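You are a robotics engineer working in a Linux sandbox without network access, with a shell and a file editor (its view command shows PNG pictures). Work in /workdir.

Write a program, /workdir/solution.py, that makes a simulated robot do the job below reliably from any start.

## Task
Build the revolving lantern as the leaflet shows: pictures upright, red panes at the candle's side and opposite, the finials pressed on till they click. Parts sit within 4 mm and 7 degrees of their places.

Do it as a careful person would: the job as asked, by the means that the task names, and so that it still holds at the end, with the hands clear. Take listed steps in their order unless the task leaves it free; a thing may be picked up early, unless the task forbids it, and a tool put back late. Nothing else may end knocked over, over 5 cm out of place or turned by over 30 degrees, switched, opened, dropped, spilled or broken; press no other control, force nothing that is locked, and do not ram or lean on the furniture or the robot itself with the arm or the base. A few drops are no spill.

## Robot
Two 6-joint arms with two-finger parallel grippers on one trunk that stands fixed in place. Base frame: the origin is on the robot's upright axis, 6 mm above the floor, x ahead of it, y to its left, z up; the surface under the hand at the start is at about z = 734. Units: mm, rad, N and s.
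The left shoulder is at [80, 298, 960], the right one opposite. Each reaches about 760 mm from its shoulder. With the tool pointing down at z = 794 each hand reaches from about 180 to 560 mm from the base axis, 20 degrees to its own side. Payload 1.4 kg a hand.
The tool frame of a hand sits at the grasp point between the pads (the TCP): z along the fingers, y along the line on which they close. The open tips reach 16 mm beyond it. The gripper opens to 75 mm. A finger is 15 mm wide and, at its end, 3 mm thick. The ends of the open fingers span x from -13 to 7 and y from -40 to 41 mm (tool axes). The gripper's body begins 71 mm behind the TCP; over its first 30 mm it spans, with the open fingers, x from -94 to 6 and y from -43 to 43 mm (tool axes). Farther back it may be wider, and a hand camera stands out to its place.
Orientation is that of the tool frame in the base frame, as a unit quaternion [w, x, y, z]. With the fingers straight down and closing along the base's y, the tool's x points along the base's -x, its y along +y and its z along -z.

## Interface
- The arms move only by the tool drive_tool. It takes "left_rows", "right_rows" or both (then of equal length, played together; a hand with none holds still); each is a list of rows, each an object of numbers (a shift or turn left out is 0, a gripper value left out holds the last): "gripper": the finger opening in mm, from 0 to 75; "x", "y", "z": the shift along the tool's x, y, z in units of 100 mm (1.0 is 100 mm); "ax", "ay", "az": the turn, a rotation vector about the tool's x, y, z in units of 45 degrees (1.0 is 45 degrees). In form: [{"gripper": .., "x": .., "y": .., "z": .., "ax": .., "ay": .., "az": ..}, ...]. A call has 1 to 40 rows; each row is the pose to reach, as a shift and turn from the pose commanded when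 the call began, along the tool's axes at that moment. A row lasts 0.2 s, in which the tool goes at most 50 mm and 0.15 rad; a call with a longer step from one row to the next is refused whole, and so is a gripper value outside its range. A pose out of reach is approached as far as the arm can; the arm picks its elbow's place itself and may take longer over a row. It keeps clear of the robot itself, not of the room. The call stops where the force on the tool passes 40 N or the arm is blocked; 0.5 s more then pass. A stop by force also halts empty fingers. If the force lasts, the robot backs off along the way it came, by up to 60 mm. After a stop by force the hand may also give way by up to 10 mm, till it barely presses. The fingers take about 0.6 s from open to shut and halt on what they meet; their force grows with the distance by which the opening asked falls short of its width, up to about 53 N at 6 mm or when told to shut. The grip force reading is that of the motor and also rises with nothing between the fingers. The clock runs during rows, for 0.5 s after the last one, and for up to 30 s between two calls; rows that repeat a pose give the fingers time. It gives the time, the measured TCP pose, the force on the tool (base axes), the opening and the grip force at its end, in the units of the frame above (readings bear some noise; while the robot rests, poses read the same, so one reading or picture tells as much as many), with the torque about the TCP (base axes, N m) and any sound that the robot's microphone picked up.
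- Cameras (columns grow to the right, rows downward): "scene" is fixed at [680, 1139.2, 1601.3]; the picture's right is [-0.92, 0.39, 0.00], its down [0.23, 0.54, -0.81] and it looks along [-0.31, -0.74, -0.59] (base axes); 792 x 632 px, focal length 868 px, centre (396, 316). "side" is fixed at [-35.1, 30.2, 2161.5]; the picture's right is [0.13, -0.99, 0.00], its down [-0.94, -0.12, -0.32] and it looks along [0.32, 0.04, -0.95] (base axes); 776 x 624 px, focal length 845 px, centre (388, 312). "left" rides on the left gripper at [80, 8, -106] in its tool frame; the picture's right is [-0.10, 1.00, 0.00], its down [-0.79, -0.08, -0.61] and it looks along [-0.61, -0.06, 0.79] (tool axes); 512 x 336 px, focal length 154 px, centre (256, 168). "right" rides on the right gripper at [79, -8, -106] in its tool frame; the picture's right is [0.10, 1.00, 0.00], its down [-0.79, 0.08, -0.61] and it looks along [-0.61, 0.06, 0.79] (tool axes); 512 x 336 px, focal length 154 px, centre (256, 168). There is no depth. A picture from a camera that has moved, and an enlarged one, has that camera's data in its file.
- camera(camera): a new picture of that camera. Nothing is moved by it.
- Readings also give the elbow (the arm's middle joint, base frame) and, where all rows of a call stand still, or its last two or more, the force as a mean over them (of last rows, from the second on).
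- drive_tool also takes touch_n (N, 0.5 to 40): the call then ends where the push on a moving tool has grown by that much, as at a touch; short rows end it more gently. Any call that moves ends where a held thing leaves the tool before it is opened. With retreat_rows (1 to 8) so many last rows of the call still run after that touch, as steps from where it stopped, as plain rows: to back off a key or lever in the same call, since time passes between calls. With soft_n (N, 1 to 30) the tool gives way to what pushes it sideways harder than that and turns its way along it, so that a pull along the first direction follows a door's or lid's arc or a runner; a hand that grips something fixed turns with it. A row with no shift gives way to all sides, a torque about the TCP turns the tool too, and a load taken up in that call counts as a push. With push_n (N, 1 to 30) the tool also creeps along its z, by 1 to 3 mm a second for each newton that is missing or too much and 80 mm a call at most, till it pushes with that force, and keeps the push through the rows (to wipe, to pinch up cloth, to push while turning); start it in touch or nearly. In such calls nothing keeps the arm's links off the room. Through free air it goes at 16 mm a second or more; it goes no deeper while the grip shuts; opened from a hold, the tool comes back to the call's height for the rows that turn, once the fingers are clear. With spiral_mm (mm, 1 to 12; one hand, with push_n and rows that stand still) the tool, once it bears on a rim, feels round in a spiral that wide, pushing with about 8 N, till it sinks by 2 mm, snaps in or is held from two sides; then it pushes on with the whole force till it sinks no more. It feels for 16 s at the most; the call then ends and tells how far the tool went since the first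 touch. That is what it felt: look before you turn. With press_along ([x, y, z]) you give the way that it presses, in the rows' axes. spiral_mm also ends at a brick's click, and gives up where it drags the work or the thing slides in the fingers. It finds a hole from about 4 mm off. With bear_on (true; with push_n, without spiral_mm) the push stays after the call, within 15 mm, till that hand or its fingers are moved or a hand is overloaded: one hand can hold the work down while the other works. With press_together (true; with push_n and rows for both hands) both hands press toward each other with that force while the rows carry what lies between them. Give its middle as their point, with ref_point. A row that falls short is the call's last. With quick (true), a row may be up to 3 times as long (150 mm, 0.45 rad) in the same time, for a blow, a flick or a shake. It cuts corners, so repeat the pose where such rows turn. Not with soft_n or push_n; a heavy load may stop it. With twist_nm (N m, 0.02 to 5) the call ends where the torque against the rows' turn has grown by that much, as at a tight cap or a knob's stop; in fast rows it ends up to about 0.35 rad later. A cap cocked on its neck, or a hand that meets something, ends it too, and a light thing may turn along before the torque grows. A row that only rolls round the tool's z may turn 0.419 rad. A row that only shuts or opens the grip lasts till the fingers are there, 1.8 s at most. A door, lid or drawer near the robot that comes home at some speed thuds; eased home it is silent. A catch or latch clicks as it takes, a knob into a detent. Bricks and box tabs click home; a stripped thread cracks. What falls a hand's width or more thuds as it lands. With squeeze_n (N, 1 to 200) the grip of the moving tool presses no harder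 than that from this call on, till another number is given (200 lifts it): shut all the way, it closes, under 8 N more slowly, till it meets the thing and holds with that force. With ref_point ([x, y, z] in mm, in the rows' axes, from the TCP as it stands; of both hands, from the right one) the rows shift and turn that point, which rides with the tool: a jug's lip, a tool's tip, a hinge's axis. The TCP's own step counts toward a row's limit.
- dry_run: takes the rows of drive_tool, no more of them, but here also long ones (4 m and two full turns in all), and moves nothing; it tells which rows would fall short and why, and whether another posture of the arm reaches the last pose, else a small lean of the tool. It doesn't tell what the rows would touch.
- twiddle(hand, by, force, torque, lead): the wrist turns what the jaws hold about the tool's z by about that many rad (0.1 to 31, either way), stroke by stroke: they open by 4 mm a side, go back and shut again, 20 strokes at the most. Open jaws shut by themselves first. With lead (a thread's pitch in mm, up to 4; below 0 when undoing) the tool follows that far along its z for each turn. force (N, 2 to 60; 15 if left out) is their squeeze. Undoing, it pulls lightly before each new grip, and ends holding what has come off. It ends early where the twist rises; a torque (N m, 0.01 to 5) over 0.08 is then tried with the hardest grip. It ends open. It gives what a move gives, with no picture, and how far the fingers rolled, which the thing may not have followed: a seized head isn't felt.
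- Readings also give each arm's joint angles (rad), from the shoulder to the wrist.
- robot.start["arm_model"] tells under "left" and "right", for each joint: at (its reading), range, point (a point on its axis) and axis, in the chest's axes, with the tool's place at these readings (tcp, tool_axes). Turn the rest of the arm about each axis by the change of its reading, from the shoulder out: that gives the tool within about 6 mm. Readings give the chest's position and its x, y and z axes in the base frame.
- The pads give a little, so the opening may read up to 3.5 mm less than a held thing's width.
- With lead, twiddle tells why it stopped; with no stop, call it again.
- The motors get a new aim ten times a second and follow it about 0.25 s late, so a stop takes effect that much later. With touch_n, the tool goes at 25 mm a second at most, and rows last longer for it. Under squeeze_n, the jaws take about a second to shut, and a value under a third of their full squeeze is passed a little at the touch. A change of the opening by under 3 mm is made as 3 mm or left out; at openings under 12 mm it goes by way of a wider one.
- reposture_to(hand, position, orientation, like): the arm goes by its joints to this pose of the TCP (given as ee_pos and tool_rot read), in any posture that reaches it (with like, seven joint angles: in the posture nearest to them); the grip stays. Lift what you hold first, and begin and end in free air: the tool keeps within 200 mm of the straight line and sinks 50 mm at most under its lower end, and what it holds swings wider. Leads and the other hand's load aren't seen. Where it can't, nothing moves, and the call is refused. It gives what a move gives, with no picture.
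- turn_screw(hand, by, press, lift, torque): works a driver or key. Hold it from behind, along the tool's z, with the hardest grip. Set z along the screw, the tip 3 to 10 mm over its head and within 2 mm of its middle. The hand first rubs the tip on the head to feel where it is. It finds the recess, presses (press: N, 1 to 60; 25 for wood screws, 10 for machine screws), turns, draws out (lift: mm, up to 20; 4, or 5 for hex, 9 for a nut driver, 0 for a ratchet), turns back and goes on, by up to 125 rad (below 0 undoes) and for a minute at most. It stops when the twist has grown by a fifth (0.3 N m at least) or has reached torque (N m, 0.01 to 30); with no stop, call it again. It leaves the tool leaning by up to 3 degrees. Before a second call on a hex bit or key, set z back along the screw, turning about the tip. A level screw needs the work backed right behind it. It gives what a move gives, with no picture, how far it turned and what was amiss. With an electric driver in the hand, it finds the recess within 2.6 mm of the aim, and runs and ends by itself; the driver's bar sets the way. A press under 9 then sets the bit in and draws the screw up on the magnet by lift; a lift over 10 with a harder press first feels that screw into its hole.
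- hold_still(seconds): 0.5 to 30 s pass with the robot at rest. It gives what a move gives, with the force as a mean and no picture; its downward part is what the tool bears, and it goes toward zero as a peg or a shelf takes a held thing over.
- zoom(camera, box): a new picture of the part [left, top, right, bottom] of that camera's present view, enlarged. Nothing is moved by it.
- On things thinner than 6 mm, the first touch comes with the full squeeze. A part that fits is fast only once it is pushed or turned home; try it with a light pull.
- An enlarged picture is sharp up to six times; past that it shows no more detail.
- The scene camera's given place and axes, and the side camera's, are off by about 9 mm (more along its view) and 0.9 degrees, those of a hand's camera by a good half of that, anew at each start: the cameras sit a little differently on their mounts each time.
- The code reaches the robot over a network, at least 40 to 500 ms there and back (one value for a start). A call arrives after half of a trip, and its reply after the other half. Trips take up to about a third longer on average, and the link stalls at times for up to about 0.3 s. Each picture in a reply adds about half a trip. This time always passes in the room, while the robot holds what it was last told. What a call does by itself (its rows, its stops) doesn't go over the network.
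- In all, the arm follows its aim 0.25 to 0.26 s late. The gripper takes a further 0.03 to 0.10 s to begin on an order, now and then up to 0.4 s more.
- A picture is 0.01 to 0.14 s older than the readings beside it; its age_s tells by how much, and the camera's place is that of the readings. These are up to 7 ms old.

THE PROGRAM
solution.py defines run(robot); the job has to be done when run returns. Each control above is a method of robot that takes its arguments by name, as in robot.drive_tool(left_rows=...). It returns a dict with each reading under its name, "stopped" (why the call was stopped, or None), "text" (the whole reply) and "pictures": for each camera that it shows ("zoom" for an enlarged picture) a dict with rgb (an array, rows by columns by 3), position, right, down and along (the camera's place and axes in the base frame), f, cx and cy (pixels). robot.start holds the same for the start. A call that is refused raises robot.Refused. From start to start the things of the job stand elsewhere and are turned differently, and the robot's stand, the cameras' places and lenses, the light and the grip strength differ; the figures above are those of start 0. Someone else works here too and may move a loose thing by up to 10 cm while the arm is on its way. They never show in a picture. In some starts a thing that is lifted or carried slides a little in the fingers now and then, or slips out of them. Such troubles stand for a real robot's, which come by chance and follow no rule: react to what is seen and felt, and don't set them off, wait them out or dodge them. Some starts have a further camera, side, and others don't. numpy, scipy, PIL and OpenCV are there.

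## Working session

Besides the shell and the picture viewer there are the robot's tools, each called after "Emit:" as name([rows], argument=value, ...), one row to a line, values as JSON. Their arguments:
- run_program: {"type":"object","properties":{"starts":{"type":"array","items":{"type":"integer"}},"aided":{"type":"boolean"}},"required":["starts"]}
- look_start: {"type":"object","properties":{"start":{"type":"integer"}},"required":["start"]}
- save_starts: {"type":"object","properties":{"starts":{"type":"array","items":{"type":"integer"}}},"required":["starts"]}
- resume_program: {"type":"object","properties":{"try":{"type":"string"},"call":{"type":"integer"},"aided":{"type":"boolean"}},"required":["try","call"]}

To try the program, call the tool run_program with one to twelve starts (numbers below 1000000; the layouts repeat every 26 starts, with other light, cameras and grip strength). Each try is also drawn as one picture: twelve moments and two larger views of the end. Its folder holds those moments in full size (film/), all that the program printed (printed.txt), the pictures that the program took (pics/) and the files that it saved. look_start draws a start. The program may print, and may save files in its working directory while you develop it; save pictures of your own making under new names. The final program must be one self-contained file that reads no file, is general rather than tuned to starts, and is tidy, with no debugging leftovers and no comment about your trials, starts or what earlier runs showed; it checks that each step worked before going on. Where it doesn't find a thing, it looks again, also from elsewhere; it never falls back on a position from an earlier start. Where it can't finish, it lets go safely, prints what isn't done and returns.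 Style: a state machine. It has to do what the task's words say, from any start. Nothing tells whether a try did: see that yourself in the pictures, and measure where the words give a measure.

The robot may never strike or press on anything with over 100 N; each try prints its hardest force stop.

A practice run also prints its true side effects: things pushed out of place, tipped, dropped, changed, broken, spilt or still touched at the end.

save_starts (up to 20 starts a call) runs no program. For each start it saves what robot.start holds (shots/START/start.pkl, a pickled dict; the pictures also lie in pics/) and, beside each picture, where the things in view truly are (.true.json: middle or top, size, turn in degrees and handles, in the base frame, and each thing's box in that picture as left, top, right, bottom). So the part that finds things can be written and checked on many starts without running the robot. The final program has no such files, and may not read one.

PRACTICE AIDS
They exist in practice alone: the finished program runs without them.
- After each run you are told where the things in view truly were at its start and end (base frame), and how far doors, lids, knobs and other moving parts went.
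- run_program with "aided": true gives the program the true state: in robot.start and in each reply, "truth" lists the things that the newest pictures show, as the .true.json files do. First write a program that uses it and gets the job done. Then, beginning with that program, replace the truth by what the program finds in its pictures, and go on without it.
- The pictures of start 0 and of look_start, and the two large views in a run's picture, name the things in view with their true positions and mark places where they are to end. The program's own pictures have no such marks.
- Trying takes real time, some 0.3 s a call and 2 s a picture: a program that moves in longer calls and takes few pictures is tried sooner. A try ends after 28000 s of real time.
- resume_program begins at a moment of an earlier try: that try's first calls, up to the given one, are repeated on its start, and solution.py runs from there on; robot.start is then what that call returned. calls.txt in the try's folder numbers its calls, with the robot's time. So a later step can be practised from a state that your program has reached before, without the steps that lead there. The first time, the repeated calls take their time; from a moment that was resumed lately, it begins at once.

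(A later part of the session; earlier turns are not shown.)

```bash
cd /workdir && cat src/70_work.py
```

```text
# ---------------------------------------------------------------- skills

WEIGHTS = {"base": 3.0, "candle": 0.15, "spindle": 0.6, "vane wheel": 0.15, "post": 0.35, "pane": 0.4,
           "top frame": 0.9, "finial": 0.35}
SWINGS = shift(z=8) @ turn("y", [0, -0.3, 0.3, -0.6, 0.6, -0.9, 0.9, -1.2, 1.2]) @ shift(z=-8)


class Worker:
    """The moves that the job is made of. Each checks its outcome and raises Trouble if it is wrong."""

    def __init__(self, scene):
        self.scene, self.planner = scene, Planner(scene)

    # ------------------------------------------------------------ getting about

    def travel(self, arm, goal, opening=None):
        widest = max(arm.opening, opening or 0)
        try:
            corners = self.planner.way(arm, goal, widest)
        except NoWay:
            if not arm.other.held:
                arm.other.glide(self.planner.way(arm.other, self.rest(arm.other), arm.other.opening))
            corners = self.planner.way(arm, goal, widest, 10)
        arm.glide(corners, opening)

    @staticmethod
    def rest(arm):
        """The posture in which an arm is high and swung out of every camera's way."""
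        return np.array([1.35 * np.sign(arm.linkage.root[1]), -0.1, 1.35, 1.5, 0, 0])

    def park(self, *arms):
        for arm in arms:
            if norm(arm.q - self.rest(arm)) > 0.2 and not arm.held:
                self.travel(arm, self.rest(arm))

    def make_room(self, arm, postures):
        """Sends the other arm away if it is near these postures."""
        balls = self.planner.all_balls
        if ball_gap(balls(arm, postures), balls(arm.other, arm.other.q)).min() < 45:
            self.park(arm.other)

    def face(self, arm, things, **options):
        """Takes an arm's camera to where it sees the things."""
        points = np.vstack([moved(thing.world(), thing.shape.balls)[::4, :3] for thing in things])
        self.travel(arm, self.planner.viewpoint(arm, points, things, **options), 75)

    def back_off(self, arm):
        """Checks whether the hand still holds its thing, and takes it away from anything close by."""
        if arm.held:
            arm.grip(0)
            if arm.opening < 0.4 * arm.held_width:
                arm.held.forget()
                arm.held, arm.load = None, 0.0
        self.rise_clear(arm)

    def rise_clear(self, arm):
        load = arm.held and (arm.held, arm.held.value)
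        if self.planner.clearance(arm, arm.q, arm.opening, load) < 8:
            q, inside = arm.joints(shift(z=np.arange(10, 190, 10)) @ arm.tool())
            q = q[:max(1, np.argmin(np.r_[inside, -1] > 0))]
            arm.follow(q[:np.argmax(np.minimum(self.planner.clearance(arm, q, arm.opening, load), 15)) + 1])

    # ------------------------------------------------------------ taking things

    def relocate(self, camera, thing):
        """Makes sure where a thing is before the fingers go down to it."""
        scene, before, missing = self.scene, thing.world(), thing
        if thing.name == "finial" and thing.parent is scene.table:
            spot = shift(*thing.middle()[:2], thing.corners()[:, 2].min())
            found = scene.identify(camera, thing, spot @ turn("z", yaw_of(before)) @ thing.rests)
        elif scene.family(thing) == [scene.base]:
            found = scene.identify(camera, thing, before[None])
        else:
            carriers = [thing.parent] if isinstance(thing.parent, Thing) else []
            scene.unsettle(thing, 0.2)
            *carried, found = scene.look([camera], [*carriers, thing], thing.corners(), 40)
            missing = thing.parent if carried == [False] else thing
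        if not found:
            missing.lost = True
            scene.find(camera.take(), missing)
            raise Trouble(f"the {missing.name} is not where it was")
        change = to_step(inv(before) @ thing.world())
        if norm(change[:3]) > 20 or norm(change[3:]) > 0.25:
            raise Trouble(f"the {thing.name} lies otherwise than planned for")
        if thing.parent is scene.pane_rack:     # the jaws are to set it upright, since a leaning pane jams in its slot
            thing.value = shift(*apply(thing.value, 11 * UP) - 11 * UP) @ turn("z", yaw_of(thing.value))

    def approach(self, plan):
        """Brings the fingers over a thing, looks at it, and goes down to the grip."""
        arm, thing, how = plan.arm, plan.thing, plan.how

        def tool(height):
            return shift(z=height) @ thing.world() @ plan.entry

        postures = arm.solve(tool(np.array([how.lift, 0])))
        self.make_room(arm, postures)
        self.travel(arm, postures[0], how.width + how.gap)
        self.relocate(arm.camera, thing)
        bias = np.zeros(6)
        for top, bottom in (how.lift, how.lift - 18), (how.lift - 6, 3), (18, 0), (18, 0), (18, 0):
            arm.stroke(*tool(np.array([top, bottom])) @ from_step(-bias), 0.5)
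            miss = to_step(inv(tool(bottom)) @ arm.tool())
            bias += 0.6 * miss
            if norm(miss[:3]) > 12:
                raise Trouble(f"the fingers don't get to the {thing.name}")
            if bottom == 0 and norm(miss[:3]) < 2:
                break

    def grasp(self, plan):
        arm, thing, how = plan.arm, plan.thing, plan.how
        self.approach(plan)
        for opening in () if np.allclose(plan.entry, plan.grip) else how.width + np.arange(24, 0, -3.4):
            arm.grip(opening)
        arm.grip(0)
        if not max(how.width - 4.5, 1) < arm.opening < how.width + 4:
            arm.grip(how.width + how.gap)
            raise Trouble(f"the fingers missed the {thing.name}")
        held = inv(arm.tool()) @ thing.world()
        step = to_step(held @ plan.entry) * [1, 0, 1, 0, 1, 0]
        thing.put(arm.hand, arm.tool() @ from_step(step) @ inv(plan.grip), spread([2, 1, 2], 0.04), arm.tool())
        arm.held, arm.held_width, arm.heard = thing, arm.opening, ""

    def pick(self, plan):
        """Takes a thing and lifts it. If its rack comes along, it is put down again."""
        scene, arm, thing = self.scene, plan.arm, plan.thing
        carrier, place = thing.parent, thing.value
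        self.grasp(plan)
        arm.load, start = WEIGHTS[thing.name], arm.tool()
        arm.line(shift(z=plan.how.lift) @ arm.tool(), 7)
        scene.unsettle(thing, 0.3)
        if arm.opening < 0.4 * arm.held_width:
            raise Trouble(f"the {thing.name} has slipped out of the fingers")
        if carrier is not scene.table and scene.has_risen(arm.camera, carrier, arm.tool() @ inv(start)):
            arm.line(start, 5)
            self.release(arm, carrier, carrier.world() @ place, plan.how.lift)
            scene.unsettle(carrier, 0.5)
            raise Trouble(f"the {carrier.name} hangs on the {thing.name}")
        if scene.look([arm.camera], [thing]) == [False]:
            self.find_in_fingers(arm, [arm.camera])
        self.rise_clear(arm)

    def find_in_fingers(self, arm, cameras):
        """Finds a held thing that has swung far round between the pads."""
        poses = arm.tool() @ SWINGS @ arm.held.value
        views = [camera.take_of(np.vstack(apply(poses, arm.held.shape.corners)), 10) for camera in cameras]
        if not self.scene.seek(views, arm.held, arm.hand, poses):
            raise Trouble(f"the {arm.held.name} is not seen in the fingers")

    # ------------------------------------------------------------ putting things in their seats

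    def carry(self, plan):
        """Brings the held thing over its seat, with the other hand's camera watching."""
        arm, seat, goal = plan.arm, plan.seat, plan.goal()
        postures = arm.solve(shift(z=[seat.depth, seat.spare, seat.depth + HOVER]) @ goal @ plan.grip)
        if not seat.rims:
            self.make_room(arm, postures)
            self.scene.check_table()
            self.travel(arm, postures[-1])
            return
        balls = plan.thing.shape.balls[:, :3]
        lowest = balls[balls[:, 2] < balls[:, 2].min() + 1]
        points = np.vstack([part[np.linspace(0, len(part) - 1, 12).astype(int)] for part in (lowest, balls)])
        points = apply(shift(z=seat.depth) @ goal, points)
        across = points.mean(0) - (arm.tool(postures[0]) @ arm.camera.value)[:3, 3]
        lookout = self.planner.viewpoint(arm.other, points, [plan.thing], across, postures)
        self.travel(arm.other, lookout, 75)
        self.scene.check_table()
        self.travel(arm, postures[-1])
        if norm(arm.other.q - lookout) > 0.1:
            self.travel(arm.other, lookout)

    def watch(self, plan):
        """Looks at a part and at what is round its seat; tells whether the part is found."""
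        scene, part, seat = self.scene, plan.thing, plan.seat
        places = np.vstack([part.corners(), part.corners() - min(2 * seat.depth, 40) * UP])
        carriers = [seat.on] if isinstance(seat.on, Thing) else []
        for carrier in carriers:
            scene.unsettle(carrier, 0.04)
        *carried, found = scene.look(plan.cameras(), [*carriers, part], places)
        if carried == [False]:
            seat.on.lost = True
            raise Trouble(f"the {seat.on.name} is not where it was")
        return found

    def insert(self, plan):
        """Lowers the held part into its seat, in strokes that each make up for the last ones' misses."""
        arm, part, seat = plan.arm, plan.thing, plan.seat
        bias, tip, rims, first_goal = np.zeros(6), shift(z=seat.tip), list(seat.rims), plan.goal()

        def tool(height, aside=(0, 0)):
            return shift(*aside, height) @ plan.goal() @ tip @ from_step(-bias) @ inv(part.value @ tip)

        def stroke(rim, depth, aside=(0, 0)):
            arm.stroke(tool(rim + 18, aside), tool(rim - depth, aside), 0.6)
            return to_step(inv(shift(*aside, rim - depth) @ plan.goal() @ tip) @ part.world() @ tip)

        def seen(share):
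            """How far the part is beside its seat, and how high over it."""
            self.scene.unsettle(part, share)
            if not self.watch(plan):
                self.find_in_fingers(arm, plan.cameras())
            if norm((plan.goal() - first_goal)[:2, 3]) > 20:
                raise Trouble(f"{seat.name} has shifted")
            x, y, z = ((part.world() - plan.goal()) @ tip)[:3, 3]
            return np.hypot(x, y), z

        seen(0.4)
        for _ in range(4):
            bias += 0.8 * stroke(seat.depth, -5)
            if not rims or seen(0.08)[0] < 6:
                break
        else:
            raise Trouble(f"the {part.name} does not get over {seat.name}")
        failures = 0
        while rims:
            aside = 0.5 * np.sqrt(max(failures - 2, 0)) * np.array([np.cos(2.4 * failures), np.sin(2.4 * failures)])
            bias += 0.4 * stroke(rims[0], 6, aside) * [1, 1, 0, 1, 1, 1]
            beside, height = seen(0.08)
            if height < rims[0] - 2.5 and beside < 7:
                rims.pop(0)
            elif (failures := failures + 1) > 12:
                raise Trouble(f"the {part.name} does not go into {seat.name}")
        arm.line(tool(seat.spare - 1.5), 5)
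        if seat.rims and not seat.unsnapped and (part.world() - plan.goal())[2, 3] > seat.spare + 1.5:
            arm.press(7)

    def release(self, arm, carrier, world, lift):
        """Lets go of the held thing, which is expected to settle at that pose, and rises clear of it."""
        thing = arm.held
        arm.relax()
        arm.grip(arm.opening + 15)
        arm.held = None
        thing.put(carrier, world, np.zeros(6))
        self.scene.unsettle(thing, 0.3)
        arm.line(shift(z=lift) @ arm.tool(), 7)

    def leave(self, plan):
        """Lets go of a part in its seat and checks that it sits there. A snap fit held from above is pressed home first."""
        arm, part, seat = plan.arm, plan.thing, plan.seat
        pressed = seat.unsnapped and arm.tool()[2, 2] < -0.83
        for force in (15, 22, 28, 34) if pressed else ():
            if not arm.clicked():
                arm.press(force)
        self.release(arm, seat.on, plan.goal(), 36)
        seat.unsnapped &= not arm.clicked()
        if not self.watch(plan):
            part.lost = True
            raise Trouble(f"the {part.name} did not stay at {seat.name}")
        if seat.on is not self.scene.base or not seat.rims:
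            seat.part = part
        elif seat.holds(part):
            seat.take(part)
        else:
            raise Trouble(f"the {part.name} does not sit right at {seat.name}")
        if pressed and seat.unsnapped:
            raise Trouble(f"the finial on {seat.name} does not click")

    def press_home(self, seat):
        """Takes a finial that rests on its peg from above, and presses it home."""
        plan = self.planner.transfer(seat.part, Seat(seat.name, seat.on, seat.part.value[None]))
        if plan is None:
            raise Trouble(f"no hand reaches the finial on {seat.name}")
        self.grasp(plan)
        self.leave(dataclasses.replace(plan, seat=seat))

    def set_down(self, plan):
        """Puts the held thing down without looking."""
        arm = plan.arm
        self.travel(arm, arm.solve(shift(z=plan.seat.depth + HOVER) @ plan.goal() @ plan.grip))
        arm.line(plan.goal() @ plan.grip, 5)
        self.release(arm, plan.seat.on, plan.goal(), 36)

    def abandon(self, arm):
        """Lowers the held thing where it is, as far as there is room, and lets go."""
        poses = shift(z=-np.arange(0, 500, 4)) @ arm.tool()
        q, inside = arm.joints(poses)
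        room = self.planner.clearance(arm, q, arm.opening, (arm.held, arm.held.value))
        arm.line(poses[np.argmin((inside > 0.05) & (room > 8))], 8)
        self.release(arm, self.scene.table, arm.held.world(), 36)

    # ------------------------------------------------------------ sliding things over the table

    def drag(self, plan, way):
        """Hooks a thing that is too far to take, and draws it nearer by the vector way."""
        arm, thing = plan.arm, plan.thing
        self.approach(plan)
        arm.line(shift(*way) @ arm.tool(), 6)
        arm.relax()
        arm.line(shift(*-4 * unit(way)) @ arm.tool() @ shift(z=-45), 8)
        thing.put(self.scene.table, shift(*0.6 * way) @ thing.world(), NUDGED)
        if not self.scene.identify(arm.camera, thing, thing.world() @ turn("z", [0, -0.25, 0.25])):
            raise Trouble(f"the {thing.name} is not where it was drawn to")

    def slide(self, plan, way):
        """Grips a thing and slides it over the table, through the poses of a straight way."""
        arm, thing, table = plan.arm, plan.thing, self.scene.table
        self.make_room(arm, arm.solve(way @ plan.grip))
        self.grasp(plan)
        aim = way[-1] @ inv(thing.value)
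        try:
            arm.line(aim, 8)
            arm.line(shift(*0.8 * (aim - arm.tool())[:2, 3]) @ aim, 5)
        finally:
            there = inv(table.world()) @ thing.world()
            self.release(arm, table, table.world() @ shift(*there[:2, 3]) @ turn("z", yaw_of(there)), plan.how.lift)
        for part in self.scene.family(thing)[1:]:
            part.doubt(spread([6, 0.5, 0], [0.03, 0, 0]), part.world())
        if not self.scene.identify(arm.camera, thing, thing.world() @ shift(x=[0, -15, 15])):
            raise Trouble(f"the {thing.name} is not where it was slid to")
```

```bash
cd /workdir && cat src/80_job.py
```

```text
# ---------------------------------------------------------------- the lantern

class Lantern:
    """The seats of the parts. Pane k stands between posts k and k + 1; the even ones face the candle's side."""

    def __init__(self, base):
        def seat(name, place, turns, **sizes):
            return Seat(name, base, place @ turned(turns), **sizes)

        self.candle = seat("the candle's well", shift(*WELL, 5), 24, rims=(15,), spare=4)
        self.spindle = seat("the centre hole", shift(z=6), 24, rims=(14,))
        self.wheel = seat("the spindle", shift(z=68), 24, rims=(75, 41), tip=34)
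        self.posts = [seat(f"socket {k + 1}", shift(*CORNERS[k], 6), 4, rims=(14,)) for k in range(4)]
        self.panes = [seat(f"side {k + 1}", QUARTERS[k] @ shift(0, 56, 20), 2, rims=(147, 124)) for k in range(4)]
        self.frame = seat("the pegs", shift(z=144.3), 4, rims=(23,))
        self.finials = [seat(f"peg {k + 1}", shift(*CORNERS[k], 155), 24, rims=(12,), unsnapped=True) for k in range(4)]

    def seats(self):
        return [self.candle, self.spindle, self.wheel, *self.posts, *self.panes, self.frame, *self.finials]


# ---------------------------------------------------------------- the job

EASY = 5.0      # a transfer that costs more is strained or crowded, and worth some preparing
RACK_RIM = np.c_[round_rectangle(52, 62, 8), np.full(16, 10)]


class State(enum.Enum):
    SURVEY = enum.auto()
    DECIDE = enum.auto()
    SEARCH = enum.auto()
    CALIBRATE = enum.auto()
    CHOOSE_SITE = enum.auto()
    CLEAR_SITE = enum.auto()
    PLACE_BASE = enum.auto()
    DRAW_BASE = enum.auto()
    FIT_CANDLE = enum.auto()
    FIT_SPINDLE = enum.auto()
    FIT_WHEEL = enum.auto()
    FIT_POST = enum.auto()
    SORT_PANES = enum.auto()
    FIT_PANE = enum.auto()
    PULL_RACK = enum.auto()
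    RETURN_RACK = enum.auto()
    FIT_FRAME = enum.auto()
    FIT_FINIAL = enum.auto()
    PRESS_FINIAL = enum.auto()
    PICK = enum.auto()
    CARRY = enum.auto()
    INSERT = enum.auto()
    LET_GO = enum.auto()
    INSPECT = enum.auto()
    RECOVER = enum.auto()
    FINISH = enum.auto()
    DONE = enum.auto()


class Job:
    """The state machine. Each state is the method of its name, which returns the next state.

    DECIDE chooses the first of the leaflet's steps that isn't done. That step's state plans one transfer,
    which PICK, CARRY, INSERT and LET_GO carry out. Trouble in any state leads to RECOVER.
    """

    def __init__(self, robot):
        self.robot, self.scene = robot, Scene(robot)
        self.worker = Worker(self.scene)
        self.planner, self.lantern = self.worker.planner, Lantern(self.scene.base)
        self.state = State.SURVEY
        self.plan = self.origin = None      # the transfer in hand, and the seat that its thing came from
        self.deliveries = 0                 # how often that transfer's seat has been tried
        self.troubles = 0                   # since the last thing that worked
        self.visits = collections.Counter()     # by state
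        self.shifts = collections.Counter()     # by thing
        self.presses = collections.Counter()    # by seat
        self.uncalibrated = list(self.scene.arms)
        self.site = self.table_top = self.rack_home = self.red_panes = None
        self.rack_returned = self.inspected = False

    def run(self):
        while self.state is not State.DONE:
            self.step()

    def step(self):
        state = self.state
        self.visits[state] += 1
        self.planner.daring = ramp(self.troubles, 0.5, 3)
        try:
            self.state = getattr(self, state.name.lower())()
        except Exception as trouble:
            print(f"{state.name}: {trouble}")
            self.troubles += 1
            self.state = State.RECOVER if self.troubles < 9 else State.FINISH

    def progress(self):
        self.troubles, self.inspected = 0, False
        return State.DECIDE

    def decide(self):
        lantern = self.lantern
        if self.visits[State.DECIDE] > 160:
            return State.FINISH
        if self.plan and self.plan.arm.held:
            return State.CARRY
        if self.uncalibrated and not self.scene.base.lost:
            return State.CALIBRATE
        if self.missing():
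            return State.SEARCH
        if self.site is None:
            return State.CHOOSE_SITE
        if self.unpressed():
            return State.PRESS_FINIAL
        if all(seat.part for seat in lantern.panes) and self.rack_is_away():
            if self.troubles < 3 or all(seat.part for seat in lantern.finials):
                return State.RETURN_RACK
        for seats, state in (([self.site], State.CLEAR_SITE), ([lantern.candle], State.FIT_CANDLE),
                             ([lantern.spindle], State.FIT_SPINDLE), ([lantern.wheel], State.FIT_WHEEL),
                             (lantern.posts, State.FIT_POST), (lantern.panes, State.FIT_PANE),
                             ([lantern.frame], State.FIT_FRAME), (lantern.finials, State.FIT_FINIAL)):
            if not all(seat.part for seat in seats):
                return state
        return State.FINISH if self.inspected else State.INSPECT

    # ------------------------------------------------------------ finding things

    def lost(self):
        return [thing for thing in self.scene.things if thing.lost and thing.rests is not None]

    def missing(self):
        """The lost things that the job can't do without."""
        scene = self.scene
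        racks = [rack for rack in (scene.post_rack, scene.pane_rack) if len(scene.family(rack)) == 1]
        return [thing for thing in self.lost() if thing not in (scene.leaflet, *racks)]

    def nearest_arm(self, place):
        """The arm nearest to a place, of those whose hand is empty."""
        return min(self.scene.arms, key=lambda arm: (bool(arm.held), norm(arm.linkage.root - place)))

    def search_with(self, camera):
        """Looks for all lost things in one picture."""
        view = camera.take()
        self.scene.balance(view)
        self.scene.align(camera)
        for thing in self.lost():
            self.scene.find(view, thing)

    def survey(self):
        for arm in self.scene.arms:
            arm.anchor(self.robot.start)
        self.worker.park(*self.scene.arms)
        for camera in self.scene.fixed:
            self.search_with(camera)
        return State.DECIDE

    def calibrate(self):
        """Views of the base from several postures tell how an arm differs from its readings."""
        scene = self.scene
        arm, good = min(self.uncalibrated, key=lambda a: norm(a.linkage.root - scene.base.middle())), 0
        for number in range(9):
            self.worker.face(arm, [scene.base], roll=0.3 + 0.35 * min(number, 4), margin=50)
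            if good == 0:
                scene.check_table()
            good += scene.look([arm.camera], [scene.base]) == [True]
            if number == 0:
                scene.balance(arm.camera.take())
                scene.look_at_fingers(arm)
            if good == 5:
                self.uncalibrated.remove(arm)
                self.worker.park(arm)
                return self.progress()
        scene.base.lost = True
        raise Trouble(f"the {arm.side} camera does not find the base")

    def trace(self, thing, carrier, world):
        """Looks whether a lost thing is at a pose in a rack or in the lantern."""
        if thing.lost and carrier is not self.scene.table and not carrier.lost:
            arm = self.nearest_arm(world[:3, 3])
            thing.parent, thing.value = carrier, inv(carrier.world()) @ world
            self.worker.face(arm, [thing])
            if not self.scene.seek([arm.camera.take_of(thing.corners(), 30)], thing, carrier, [world]):
                thing.forget()

    def search(self):
        """Looks for lost things where they were handled, with the fixed cameras, and with the hands' from place to place."""
        scene, plan = self.scene, self.plan
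        if plan:
            self.trace(plan.thing, self.origin.on, self.origin.goals()[0])
            self.trace(plan.thing, plan.seat.on, plan.goal())
        for camera in scene.fixed:
            if self.missing():
                self.worker.park(*scene.arms)
                self.search_with(camera)
        for x, y in zip(*grid([350, 520], [0, -220, 220, -420, 420])):
            if self.missing():
                spots = around(80) + [x, y, scene.table_z() + 10]
                arm = self.nearest_arm(spots[0])
                with contextlib.suppress(NoWay):
                    self.worker.park(arm.other)
                    self.worker.travel(arm, self.planner.viewpoint(arm, spots, distance=350, margin=60), 75)
                    self.search_with(arm.camera)
        if self.missing() and not (plan and plan.arm.held):
            raise Trouble("not found: " + ", ".join(thing.name for thing in self.missing()))
        return State.DECIDE if self.inspected else State.INSPECT

    def inspect(self):
        """Looks the lantern over. A seat is open again if two views show its part amiss, and none shows it in place."""
        scene, plan, seats = self.scene, self.plan, self.lantern.seats()
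        if plan and plan.seat in seats and plan.thing.rides_on(scene.base):
            plan.seat.part = plan.thing
        for seat in seats:
            if seat.part and not seat.part.rides_on(scene.base):
                self.reopen(seat)
        faults = {seat: [] for seat in seats if seat.part and not scene.base.lost}
        for arm in itertools.islice(itertools.cycle([arm for arm in scene.arms if not arm.held]), 3):
            if faults:
                self.look_over(arm, faults)
        for seat, sightings in faults.items():
            if len(sightings) >= 2 * seat.part.firm:
                seat.part.lost = not any(sightings)
                self.reopen(seat)
        self.inspected = True
        return State.DECIDE

    def look_over(self, arm, faults):
        """Strikes off the seats that one view shows to be in order. For the others it notes whether the part was seen."""
        scene, parts = self.scene, [seat.part for seat in faults]
        self.worker.face(arm, parts, margin=40)
        view = arm.camera.take_of(np.vstack([part.corners() for part in parts]), 45)
        scene.unsettle(scene.base, 0.04)
        for seat in list(faults) if scene.observe([view], scene.base) else ():
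            before, part = scene.belief.save(), seat.part
            found = scene.observe([view], part, 70 if part.firm else 20)
            in_place = found and seat.holds(part)
            if part.firm:
                scene.belief.restore(before)
            if in_place or found is None and part.firm and not faults[seat]:
                seat.take(part)
                del faults[seat]
            elif found is not None:
                faults[seat].append(found)

    def reopen(self, seat):
        seat.part.firm = False
        seat.part, seat.unsnapped = None, seat in self.lantern.finials

    # ------------------------------------------------------------ one transfer

    def undertake(self, plan):
        self.plan, self.deliveries = plan, 0
        thing, scene = plan.thing, self.scene
        rims = {scene.post_rack: (14,), scene.pane_rack: (23,)}.get(thing.parent, ())
        self.origin = Seat("the place it came from", thing.parent, thing.value[None], rims=rims)
        return State.PICK

    def pick(self):
        self.scene.check_table()
        self.worker.pick(self.plan)
        return State.CARRY

    def carry(self):
        """Takes the held thing to its seat. If it doesn't get in there, it is put back to be taken anew."""
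        arm, thing = self.plan.arm, self.plan.thing
        plan = self.deliveries < 3 and self.planner.onward(arm, self.plan.seat) or self.way_out(arm)
        if not plan:
            raise Trouble(f"the {thing.name} can't be put anywhere as it is held")
        self.plan, self.deliveries = plan, self.deliveries + 1
        self.worker.carry(plan)
        return State.INSERT

    def way_out(self, arm):
        """A plan to put the held thing back, or else on the table, from where a pane could not be taken again."""
        plan = self.planner.onward(arm, self.origin)
        return plan or arm.held.name != "pane" and self.planner.onward(arm, self.free_spots(arm.held))

    def insert(self):
        self.worker.insert(self.plan)
        return State.LET_GO

    def let_go(self):
        self.shifts[self.plan.thing] += 1
        self.worker.leave(self.plan)
        return self.progress()

    # ------------------------------------------------------------ making room

    def loose(self):
        scene = self.scene
        fixtures = scene.base, scene.leaflet, scene.post_rack, scene.pane_rack
        return [thing for thing in scene.known() if thing.parent is scene.table and thing not in fixtures]

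    def inside_table(self, places):
        """How far places are within the outline of all that first stood on the table."""
        return -(places[..., :2] @ self.table_top[:, :2].T + self.table_top[:, 2]).max(-1)

    def free_spots(self, thing, zone=None):
        """A seat on the table: places outside a zone of balls where a thing is in nobody's way."""
        scene, here = self.scene, inv(self.scene.table.world()) @ thing.world()
        here = thing.rests[np.argmax(thing.rests[:, 2, 2] * here[2, 2] + np.sin(tilt_of(thing.rests)) * np.sin(tilt_of(here)))]
        if tilt_of(here) > 0.8:
            here = here @ turn("z", np.arctan2(here[2, 1], here[2, 0]) - np.arctan2(*thing.world()[2, 1::-1]))
        x, y = grid(np.arange(220, 600, 12), np.arange(-560, 600, 12))
        middle = apply(here, thing.shape.middle)
        radius = norm((apply(here, thing.shape.corners) - middle)[:, :2]).max()
        balls = np.c_[x, y, 0 * x + scene.table_z(), 0 * x + radius][:, None]
        with supposed([scene.outline], there=thing is not scene.base):
            room = self.planner.gap(balls, [thing])
        if zone is not None:
            room = np.minimum(room, (cdist(balls[:, 0, :2], zone[:, :2]) - zone[:, 3]).min(1) - radius)
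        inside = self.inside_table(balls[:, 0]) - 0.4 * radius
        costs = 4 * ramp(room + radius / 4, 60, 20) + 2 * ramp(inside, 25, 0) + norm(balls[:, 0, :3] - thing.middle()) / 400
        left, best = np.flatnonzero((room + radius / 4 > 22) & (inside > 0)), []
        while len(left) and len(best) < 40:
            best.append(left[costs[left].argmin()])
            left = left[np.hypot(x[left] - x[best[-1]], y[left] - y[best[-1]]) > 40]
        spot, angle = grid(np.array(best, int), ALL_WAYS[::2])
        poses = shift(x[spot], y[spot]) @ turn("z", angle) @ shift(*-middle[:2]) @ here
        return Seat("a free spot", scene.table, poses, costs[spot])

    def lay_down(self, thing, zone=None, seat=None, most=np.inf):
        """A plan to move a thing to a free spot from which it gets to its seat at less than some cost."""
        spots, base, outline = self.free_spots(thing, zone), self.scene.base, self.scene.outline
        place = {"finial": (56, 56, 155), "top frame": (0, 0, 145), "vane wheel": (0, 0, 110)}.get(thing.name, (0, 0, 25))
        seat = seat or Seat("its seat", base, inv(base.world()) @ outline.world() @ shift(*place) @ turned(24), rims=(23,))
        with supposed([outline], there=thing.name == "finial"):
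            onward = self.planner.prospects(thing, spots.goals(), seat)
        spots.costs = spots.costs + np.where(onward < most, 2 * onward, np.inf if zone is None else 50)
        return self.planner.transfer(thing, spots)

    def set_aside(self, zone, margin):
        """A plan to move one loose thing away from a zone of balls, if there is any."""
        things = [thing for thing in self.loose() if thing.gap(zone) < margin]
        plan = first(self.lay_down(thing, zone) for thing in things)
        if things and plan is None:
            raise Trouble(f"the {things[0].name} can't be moved out of the way")
        return plan

    def choose_site(self):
        """Finds a place for the base that both arms reach, clear of the racks."""
        scene = self.scene
        on_table = [thing for thing in scene.known() if thing.parent is scene.table]
        self.table_top = ConvexHull(np.vstack([thing.corners()[:, :2] for thing in on_table])).equations
        x, y = grid(np.arange(320, 470, 10), np.arange(-60, 120, 10))
        sites = shift(x, y)
        balls = moved(scene.table.world() @ sites, scene.base.shape.balls)
        room = self.planner.gap(balls, [scene.base, *self.loose()])
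        costs = ((x - 365) / 60) ** 2 + (y / 70) ** 2 + 12 * ramp(room, 70, 10) ** 2
        costs += 0.5 * sum(thing.gap(balls) < 22 for thing in self.loose())
        costs += 6 * ramp(self.inside_table(balls).min(1), -5, -70) ** 2
        best = costs.argmin()
        angle, quarter = grid([0, -0.1, 0.1], SQUARE_WAYS)
        self.site = Seat("the site", scene.table, sites[best] @ turn("z", angle + quarter), 10 * np.abs(angle))
        scene.outline.parent, scene.outline.value = scene.table, sites[best]
        return State.CLEAR_SITE

    def clear_site(self):
        """Moves what lies on the site, and finials that the lantern would keep the hands from."""
        scene = self.scene

        def blocked(finial):
            with supposed([scene.outline], there=True), supposed([scene.base, scene.spindle, *scene.posts], there=False):
                return all(self.planner.grip_costs(arm, finial, handling(finial)).min() > EASY - 1 for arm in scene.arms)

        plan = self.set_aside(moved(scene.outline.world(), scene.base.shape.balls), 18) or first(
            self.lay_down(finial, most=EASY - 1) for finial in scene.finials if self.shifts[finial] < 2 and blocked(finial))
        return self.undertake(plan) if plan else State.PLACE_BASE

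    def place_base(self):
        plan = self.planner.transfer(self.scene.base, self.site)
        return self.undertake(plan) if plan else State.DRAW_BASE

    def draw_base(self):
        """Hooks a base that is too far to lift and draws it a little toward an arm, or first clears its way."""
        base, how = self.scene.base, hooking()
        arm = self.nearest_arm(base.middle())
        costs = self.planner.grip_costs(arm, base, how)
        way = 60 * unit((arm.linkage.root - base.middle()) * [1, 1, 0])
        if not np.isfinite(costs.min()) or self.shifts[base] > 4:
            raise Trouble("the base is out of reach")
        if clearing := self.set_aside(moved(shift(*0.7 * way) @ base.world(), base.shape.balls), 5):
            return self.undertake(clearing)
        self.shifts[base] += 1
        self.scene.check_table()
        self.worker.drag(Transfer(costs.min(), arm, base, how, costs.argmin()), way)
        return self.progress()

    # ------------------------------------------------------------ the leaflet's steps

    def unused(self, things):
        return [thing for thing in things if all(seat.part is not thing for seat in self.lantern.seats())]

    def handiest(self, choices):
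        """Of (things, seat) pairs, the first easy transfer, or else the cheapest one."""
        plans = []
        for things, seat in choices:
            plans.append(cheapest(self.planner.transfer(thing, seat) for thing in things))
            if plans[-1] and plans[-1].cost < EASY:
                return plans[-1]
        return cheapest(plans)

    def fit(self, things, *seats):
        """Plans to bring one of the things to one of the seats, or first to a handier place on the table."""
        things = self.unused(things)
        plan = self.handiest((things, seat) for seat in seats)
        loose = [thing for thing in things if thing.parent is not self.scene.post_rack and self.shifts[thing] < 4]
        if plan is None or plan.cost > EASY:
            plan = first(self.lay_down(thing, seat=seats[0], most=EASY - 1) for thing in loose) or plan
        plan = plan or first(self.lay_down(thing, seat=seats[0]) for thing in loose)
        if plan is None:
            for thing in loose:
                thing.lost |= thing.parent is self.scene.table
            raise Trouble(f"no {things[0].name} can be brought to {seats[0].name}")
        return self.undertake(plan)

    def open_seats(self, seats, supply):
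        """The seats without a part, those first that are farthest from the arm beside the supply."""
        root = self.nearest_arm(supply.middle()).linkage.root
        return sorted((seat for seat in seats if not seat.part), key=lambda seat: -norm(seat.where()[:3, 3] - root))

    def fit_candle(self):
        return self.fit([self.scene.candle], self.lantern.candle)

    def fit_spindle(self):
        return self.fit([self.scene.spindle], self.lantern.spindle)

    def fit_wheel(self):
        return self.fit([self.scene.wheel], self.lantern.wheel)

    def fit_post(self):
        return self.fit(self.scene.posts, *self.open_seats(self.lantern.posts, self.scene.post_rack))

    def sort_panes(self):
        """Looks at the panes in their rack till two of them are clearly the red ones."""
        scene, arm = self.scene, self.nearest_arm(self.scene.pane_rack.middle())
        samples = [[0.5] * 3 for _ in scene.panes]
        for _ in range(5):
            spots = np.vstack([apply(pane.world(), PANE_GROUND[::4]) for pane in scene.panes])
            self.worker.travel(arm, self.planner.viewpoint(arm, spots, scene.panes, margin=45), 75)
            if not scene.identify(arm.camera, scene.pane_rack, scene.pane_rack.world() @ shift(y=[0, -12, 12])):
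                raise Trouble("the pane rack is not where it was")
            view = arm.camera.take_of(spots, 40)
            for pane, sample in zip(scene.panes, samples):
                if scene.observe([view], pane):
                    sample += list(scene.redness(view, pane))
            redness = np.array([np.mean(sample) for sample in samples])
            if np.diff(np.sort(redness))[1] > 0.4:
                self.red_panes = [scene.panes[k] for k in np.argsort(redness)[2:]]
                return self.progress()
        raise Trouble("the panes' colours are not clear")

    def panes_for(self, seat):
        red = seat in self.lantern.panes[::2]
        return [pane for pane in self.unused(self.scene.panes) if (pane in self.red_panes) == red]

    def fit_pane(self):
        if self.red_panes is None:
            return State.SORT_PANES
        plan = self.handiest((self.panes_for(seat), seat) for seat in self.open_seats(self.lantern.panes, self.scene.pane_rack))
        if plan and (plan.cost < EASY or self.troubles > 3 or self.rack_is_away()):
            return self.undertake(plan)
        return State.PULL_RACK

    def fit_frame(self):
        return self.fit([self.scene.frame], self.lantern.frame)

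    def fit_finial(self):
        seats = sorted((seat for seat in self.lantern.finials if not seat.part), key=lambda seat: -seat.where()[0, 3])
        return self.fit(self.scene.finials, *seats)

    def unpressed(self):
        return [seat for seat in self.lantern.finials if seat.part and seat.unsnapped and self.presses[seat] < 4]

    def press_finial(self):
        """A finial that lay on its side needs a new grip to be pressed home."""
        seat = self.unpressed()[0]
        self.presses[seat] += 1
        self.worker.press_home(seat)
        return self.progress()

    # ------------------------------------------------------------ a pane rack that stands too far away

    def rack_is_away(self):
        off = np.zeros(6) if self.rack_home is None else to_step(inv(self.rack_home) @ self.scene.pane_rack.value)
        mm, rad = (42, 0.44) if self.rack_returned else (20, 0.25)
        return norm(off[:2]) > mm or abs(off[5]) > rad

    def plan_slide(self, goals, costs):
        """The best way to slide the pane rack to one of some poses on the table, once loose things are cleared."""
        scene, rack = self.scene, self.scene.pane_rack
        goals, costs = goals[np.argsort(costs)[:160]], np.sort(costs)[:160]
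        ways = scene.table.world() @ np.array([between(rack.value, goal, np.linspace(0.2, 1, 7)) for goal in goals])
        zones = moved(ways, RACK_RIM).reshape(len(goals), -1, 4)
        costs += self.planner.crowding(self.planner.gap(zones, scene.family(rack) + self.loose()))
        costs += 2 * sum(thing.gap(zones) < 8 for thing in self.loose())
        sideways = np.abs((inv(rack.value) @ goals)[:, 0, 3] - (inv(goals) @ rack.value)[:, 0, 3]) / 2
        choices = [(handling(rack), costs)] + [(towing(pane), costs + sideways / 3) for pane in scene.family(rack)[1:]]
        with supposed(self.loose(), there=False):
            plans = (self.planner.transfer(rack, Seat("the rack's place", scene.table, goals, cost, sliding=True), how)
                     for how, cost in choices)
            return next(plans) or cheapest(plans)

    def slide_rack(self, plan, home):
        """Slides the pane rack, or first clears its way."""
        way = between(plan.thing.world() @ plan.entry @ inv(plan.grip), plan.goal(), np.linspace(0, 1, 12))
        hand = self.planner.all_balls(plan.arm, plan.arm.solve(way @ plan.grip)).reshape(-1, 4)
        hand = hand[hand[:, 2] - hand[:, 3] < self.scene.table_z() + 30]
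        if clearing := self.set_aside(np.vstack([moved(way[1:], RACK_RIM).reshape(-1, 4), hand]), 6):
            return self.undertake(clearing)
        self.scene.check_table()
        self.worker.slide(plan, way)
        self.rack_returned = home
        return self.progress()

    def pull_rack(self):
        """Draws the rack nearer, to where the panes that are still in it can be taken."""
        scene, rack = self.scene, self.scene.pane_rack
        if self.rack_home is None:
            self.rack_home = rack.value
        x, y = (self.nearest_arm(rack.middle()).linkage.root - rack.middle())[:2]
        way, far, angle = grid(np.arctan2(y, x) + np.linspace(-1, 1, 7), np.arange(25, 330, 20), np.linspace(-0.5, 0.5, 5))
        goals = shift(far * np.cos(way), far * np.sin(way)) @ rack.value @ turn("z", angle)
        costs = far / 100 + np.abs(angle) + np.where(self.inside_table(goals[:, :3, 3]) > 50, 0, np.inf)
        for seat in self.open_seats(self.lantern.panes, rack):
            for pane in self.panes_for(seat):
                if pane.parent is rack:
                    costs += np.minimum(self.planner.prospects(pane, scene.table.world() @ goals @ pane.value, seat), 20) / 2
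        plan = self.plan_slide(goals, costs)
        if plan is None:
            raise Trouble("the pane rack can't be drawn nearer")
        return self.slide_rack(plan, home=False)

    def return_rack(self):
        """Slides the rack back to where it stood, or as near to that as the arm reaches."""
        way, far, angle = grid(ALL_WAYS[::3], [4, 18, 32], [0, -0.17, 0.17, -0.34, 0.34])
        plan = self.plan_slide(self.rack_home @ shift(far * np.cos(way), far * np.sin(way)) @ turn("z", angle),
                               (far / 18) ** 2 + (angle / 0.2) ** 2)
        if plan is None:
            raise Trouble("the pane rack can't be slid back")
        return self.slide_rack(plan, home=True)

    # ------------------------------------------------------------ trouble, and the end

    def recover(self):
        """Finds out what the hands still hold and lifts them clear."""
        self.inspected = False
        for arm in self.scene.arms:
            self.worker.back_off(arm)
        return State.SEARCH

    def finish(self):
        """Sets down what a hand still holds, takes the hands away and tells what isn't done."""
        for arm in self.scene.arms:
                self.worker.back_off(arm)
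                if plan := arm.held and self.way_out(arm):
                    self.worker.set_down(plan)
                if arm.held:
                    self.worker.abandon(arm)
                self.worker.park(arm)
        for seat in self.lantern.seats():
            if not seat.part:
                print(f"Not done: no part sits at {seat.name}.")
            elif seat.unsnapped:
                print(f"Not done: the finial on {seat.name} has not clicked.")
        if self.rack_is_away():
            print("Not done: the pane rack is not back in its place.")
        return State.DONE


def run(robot):
    Job(robot).run()
```

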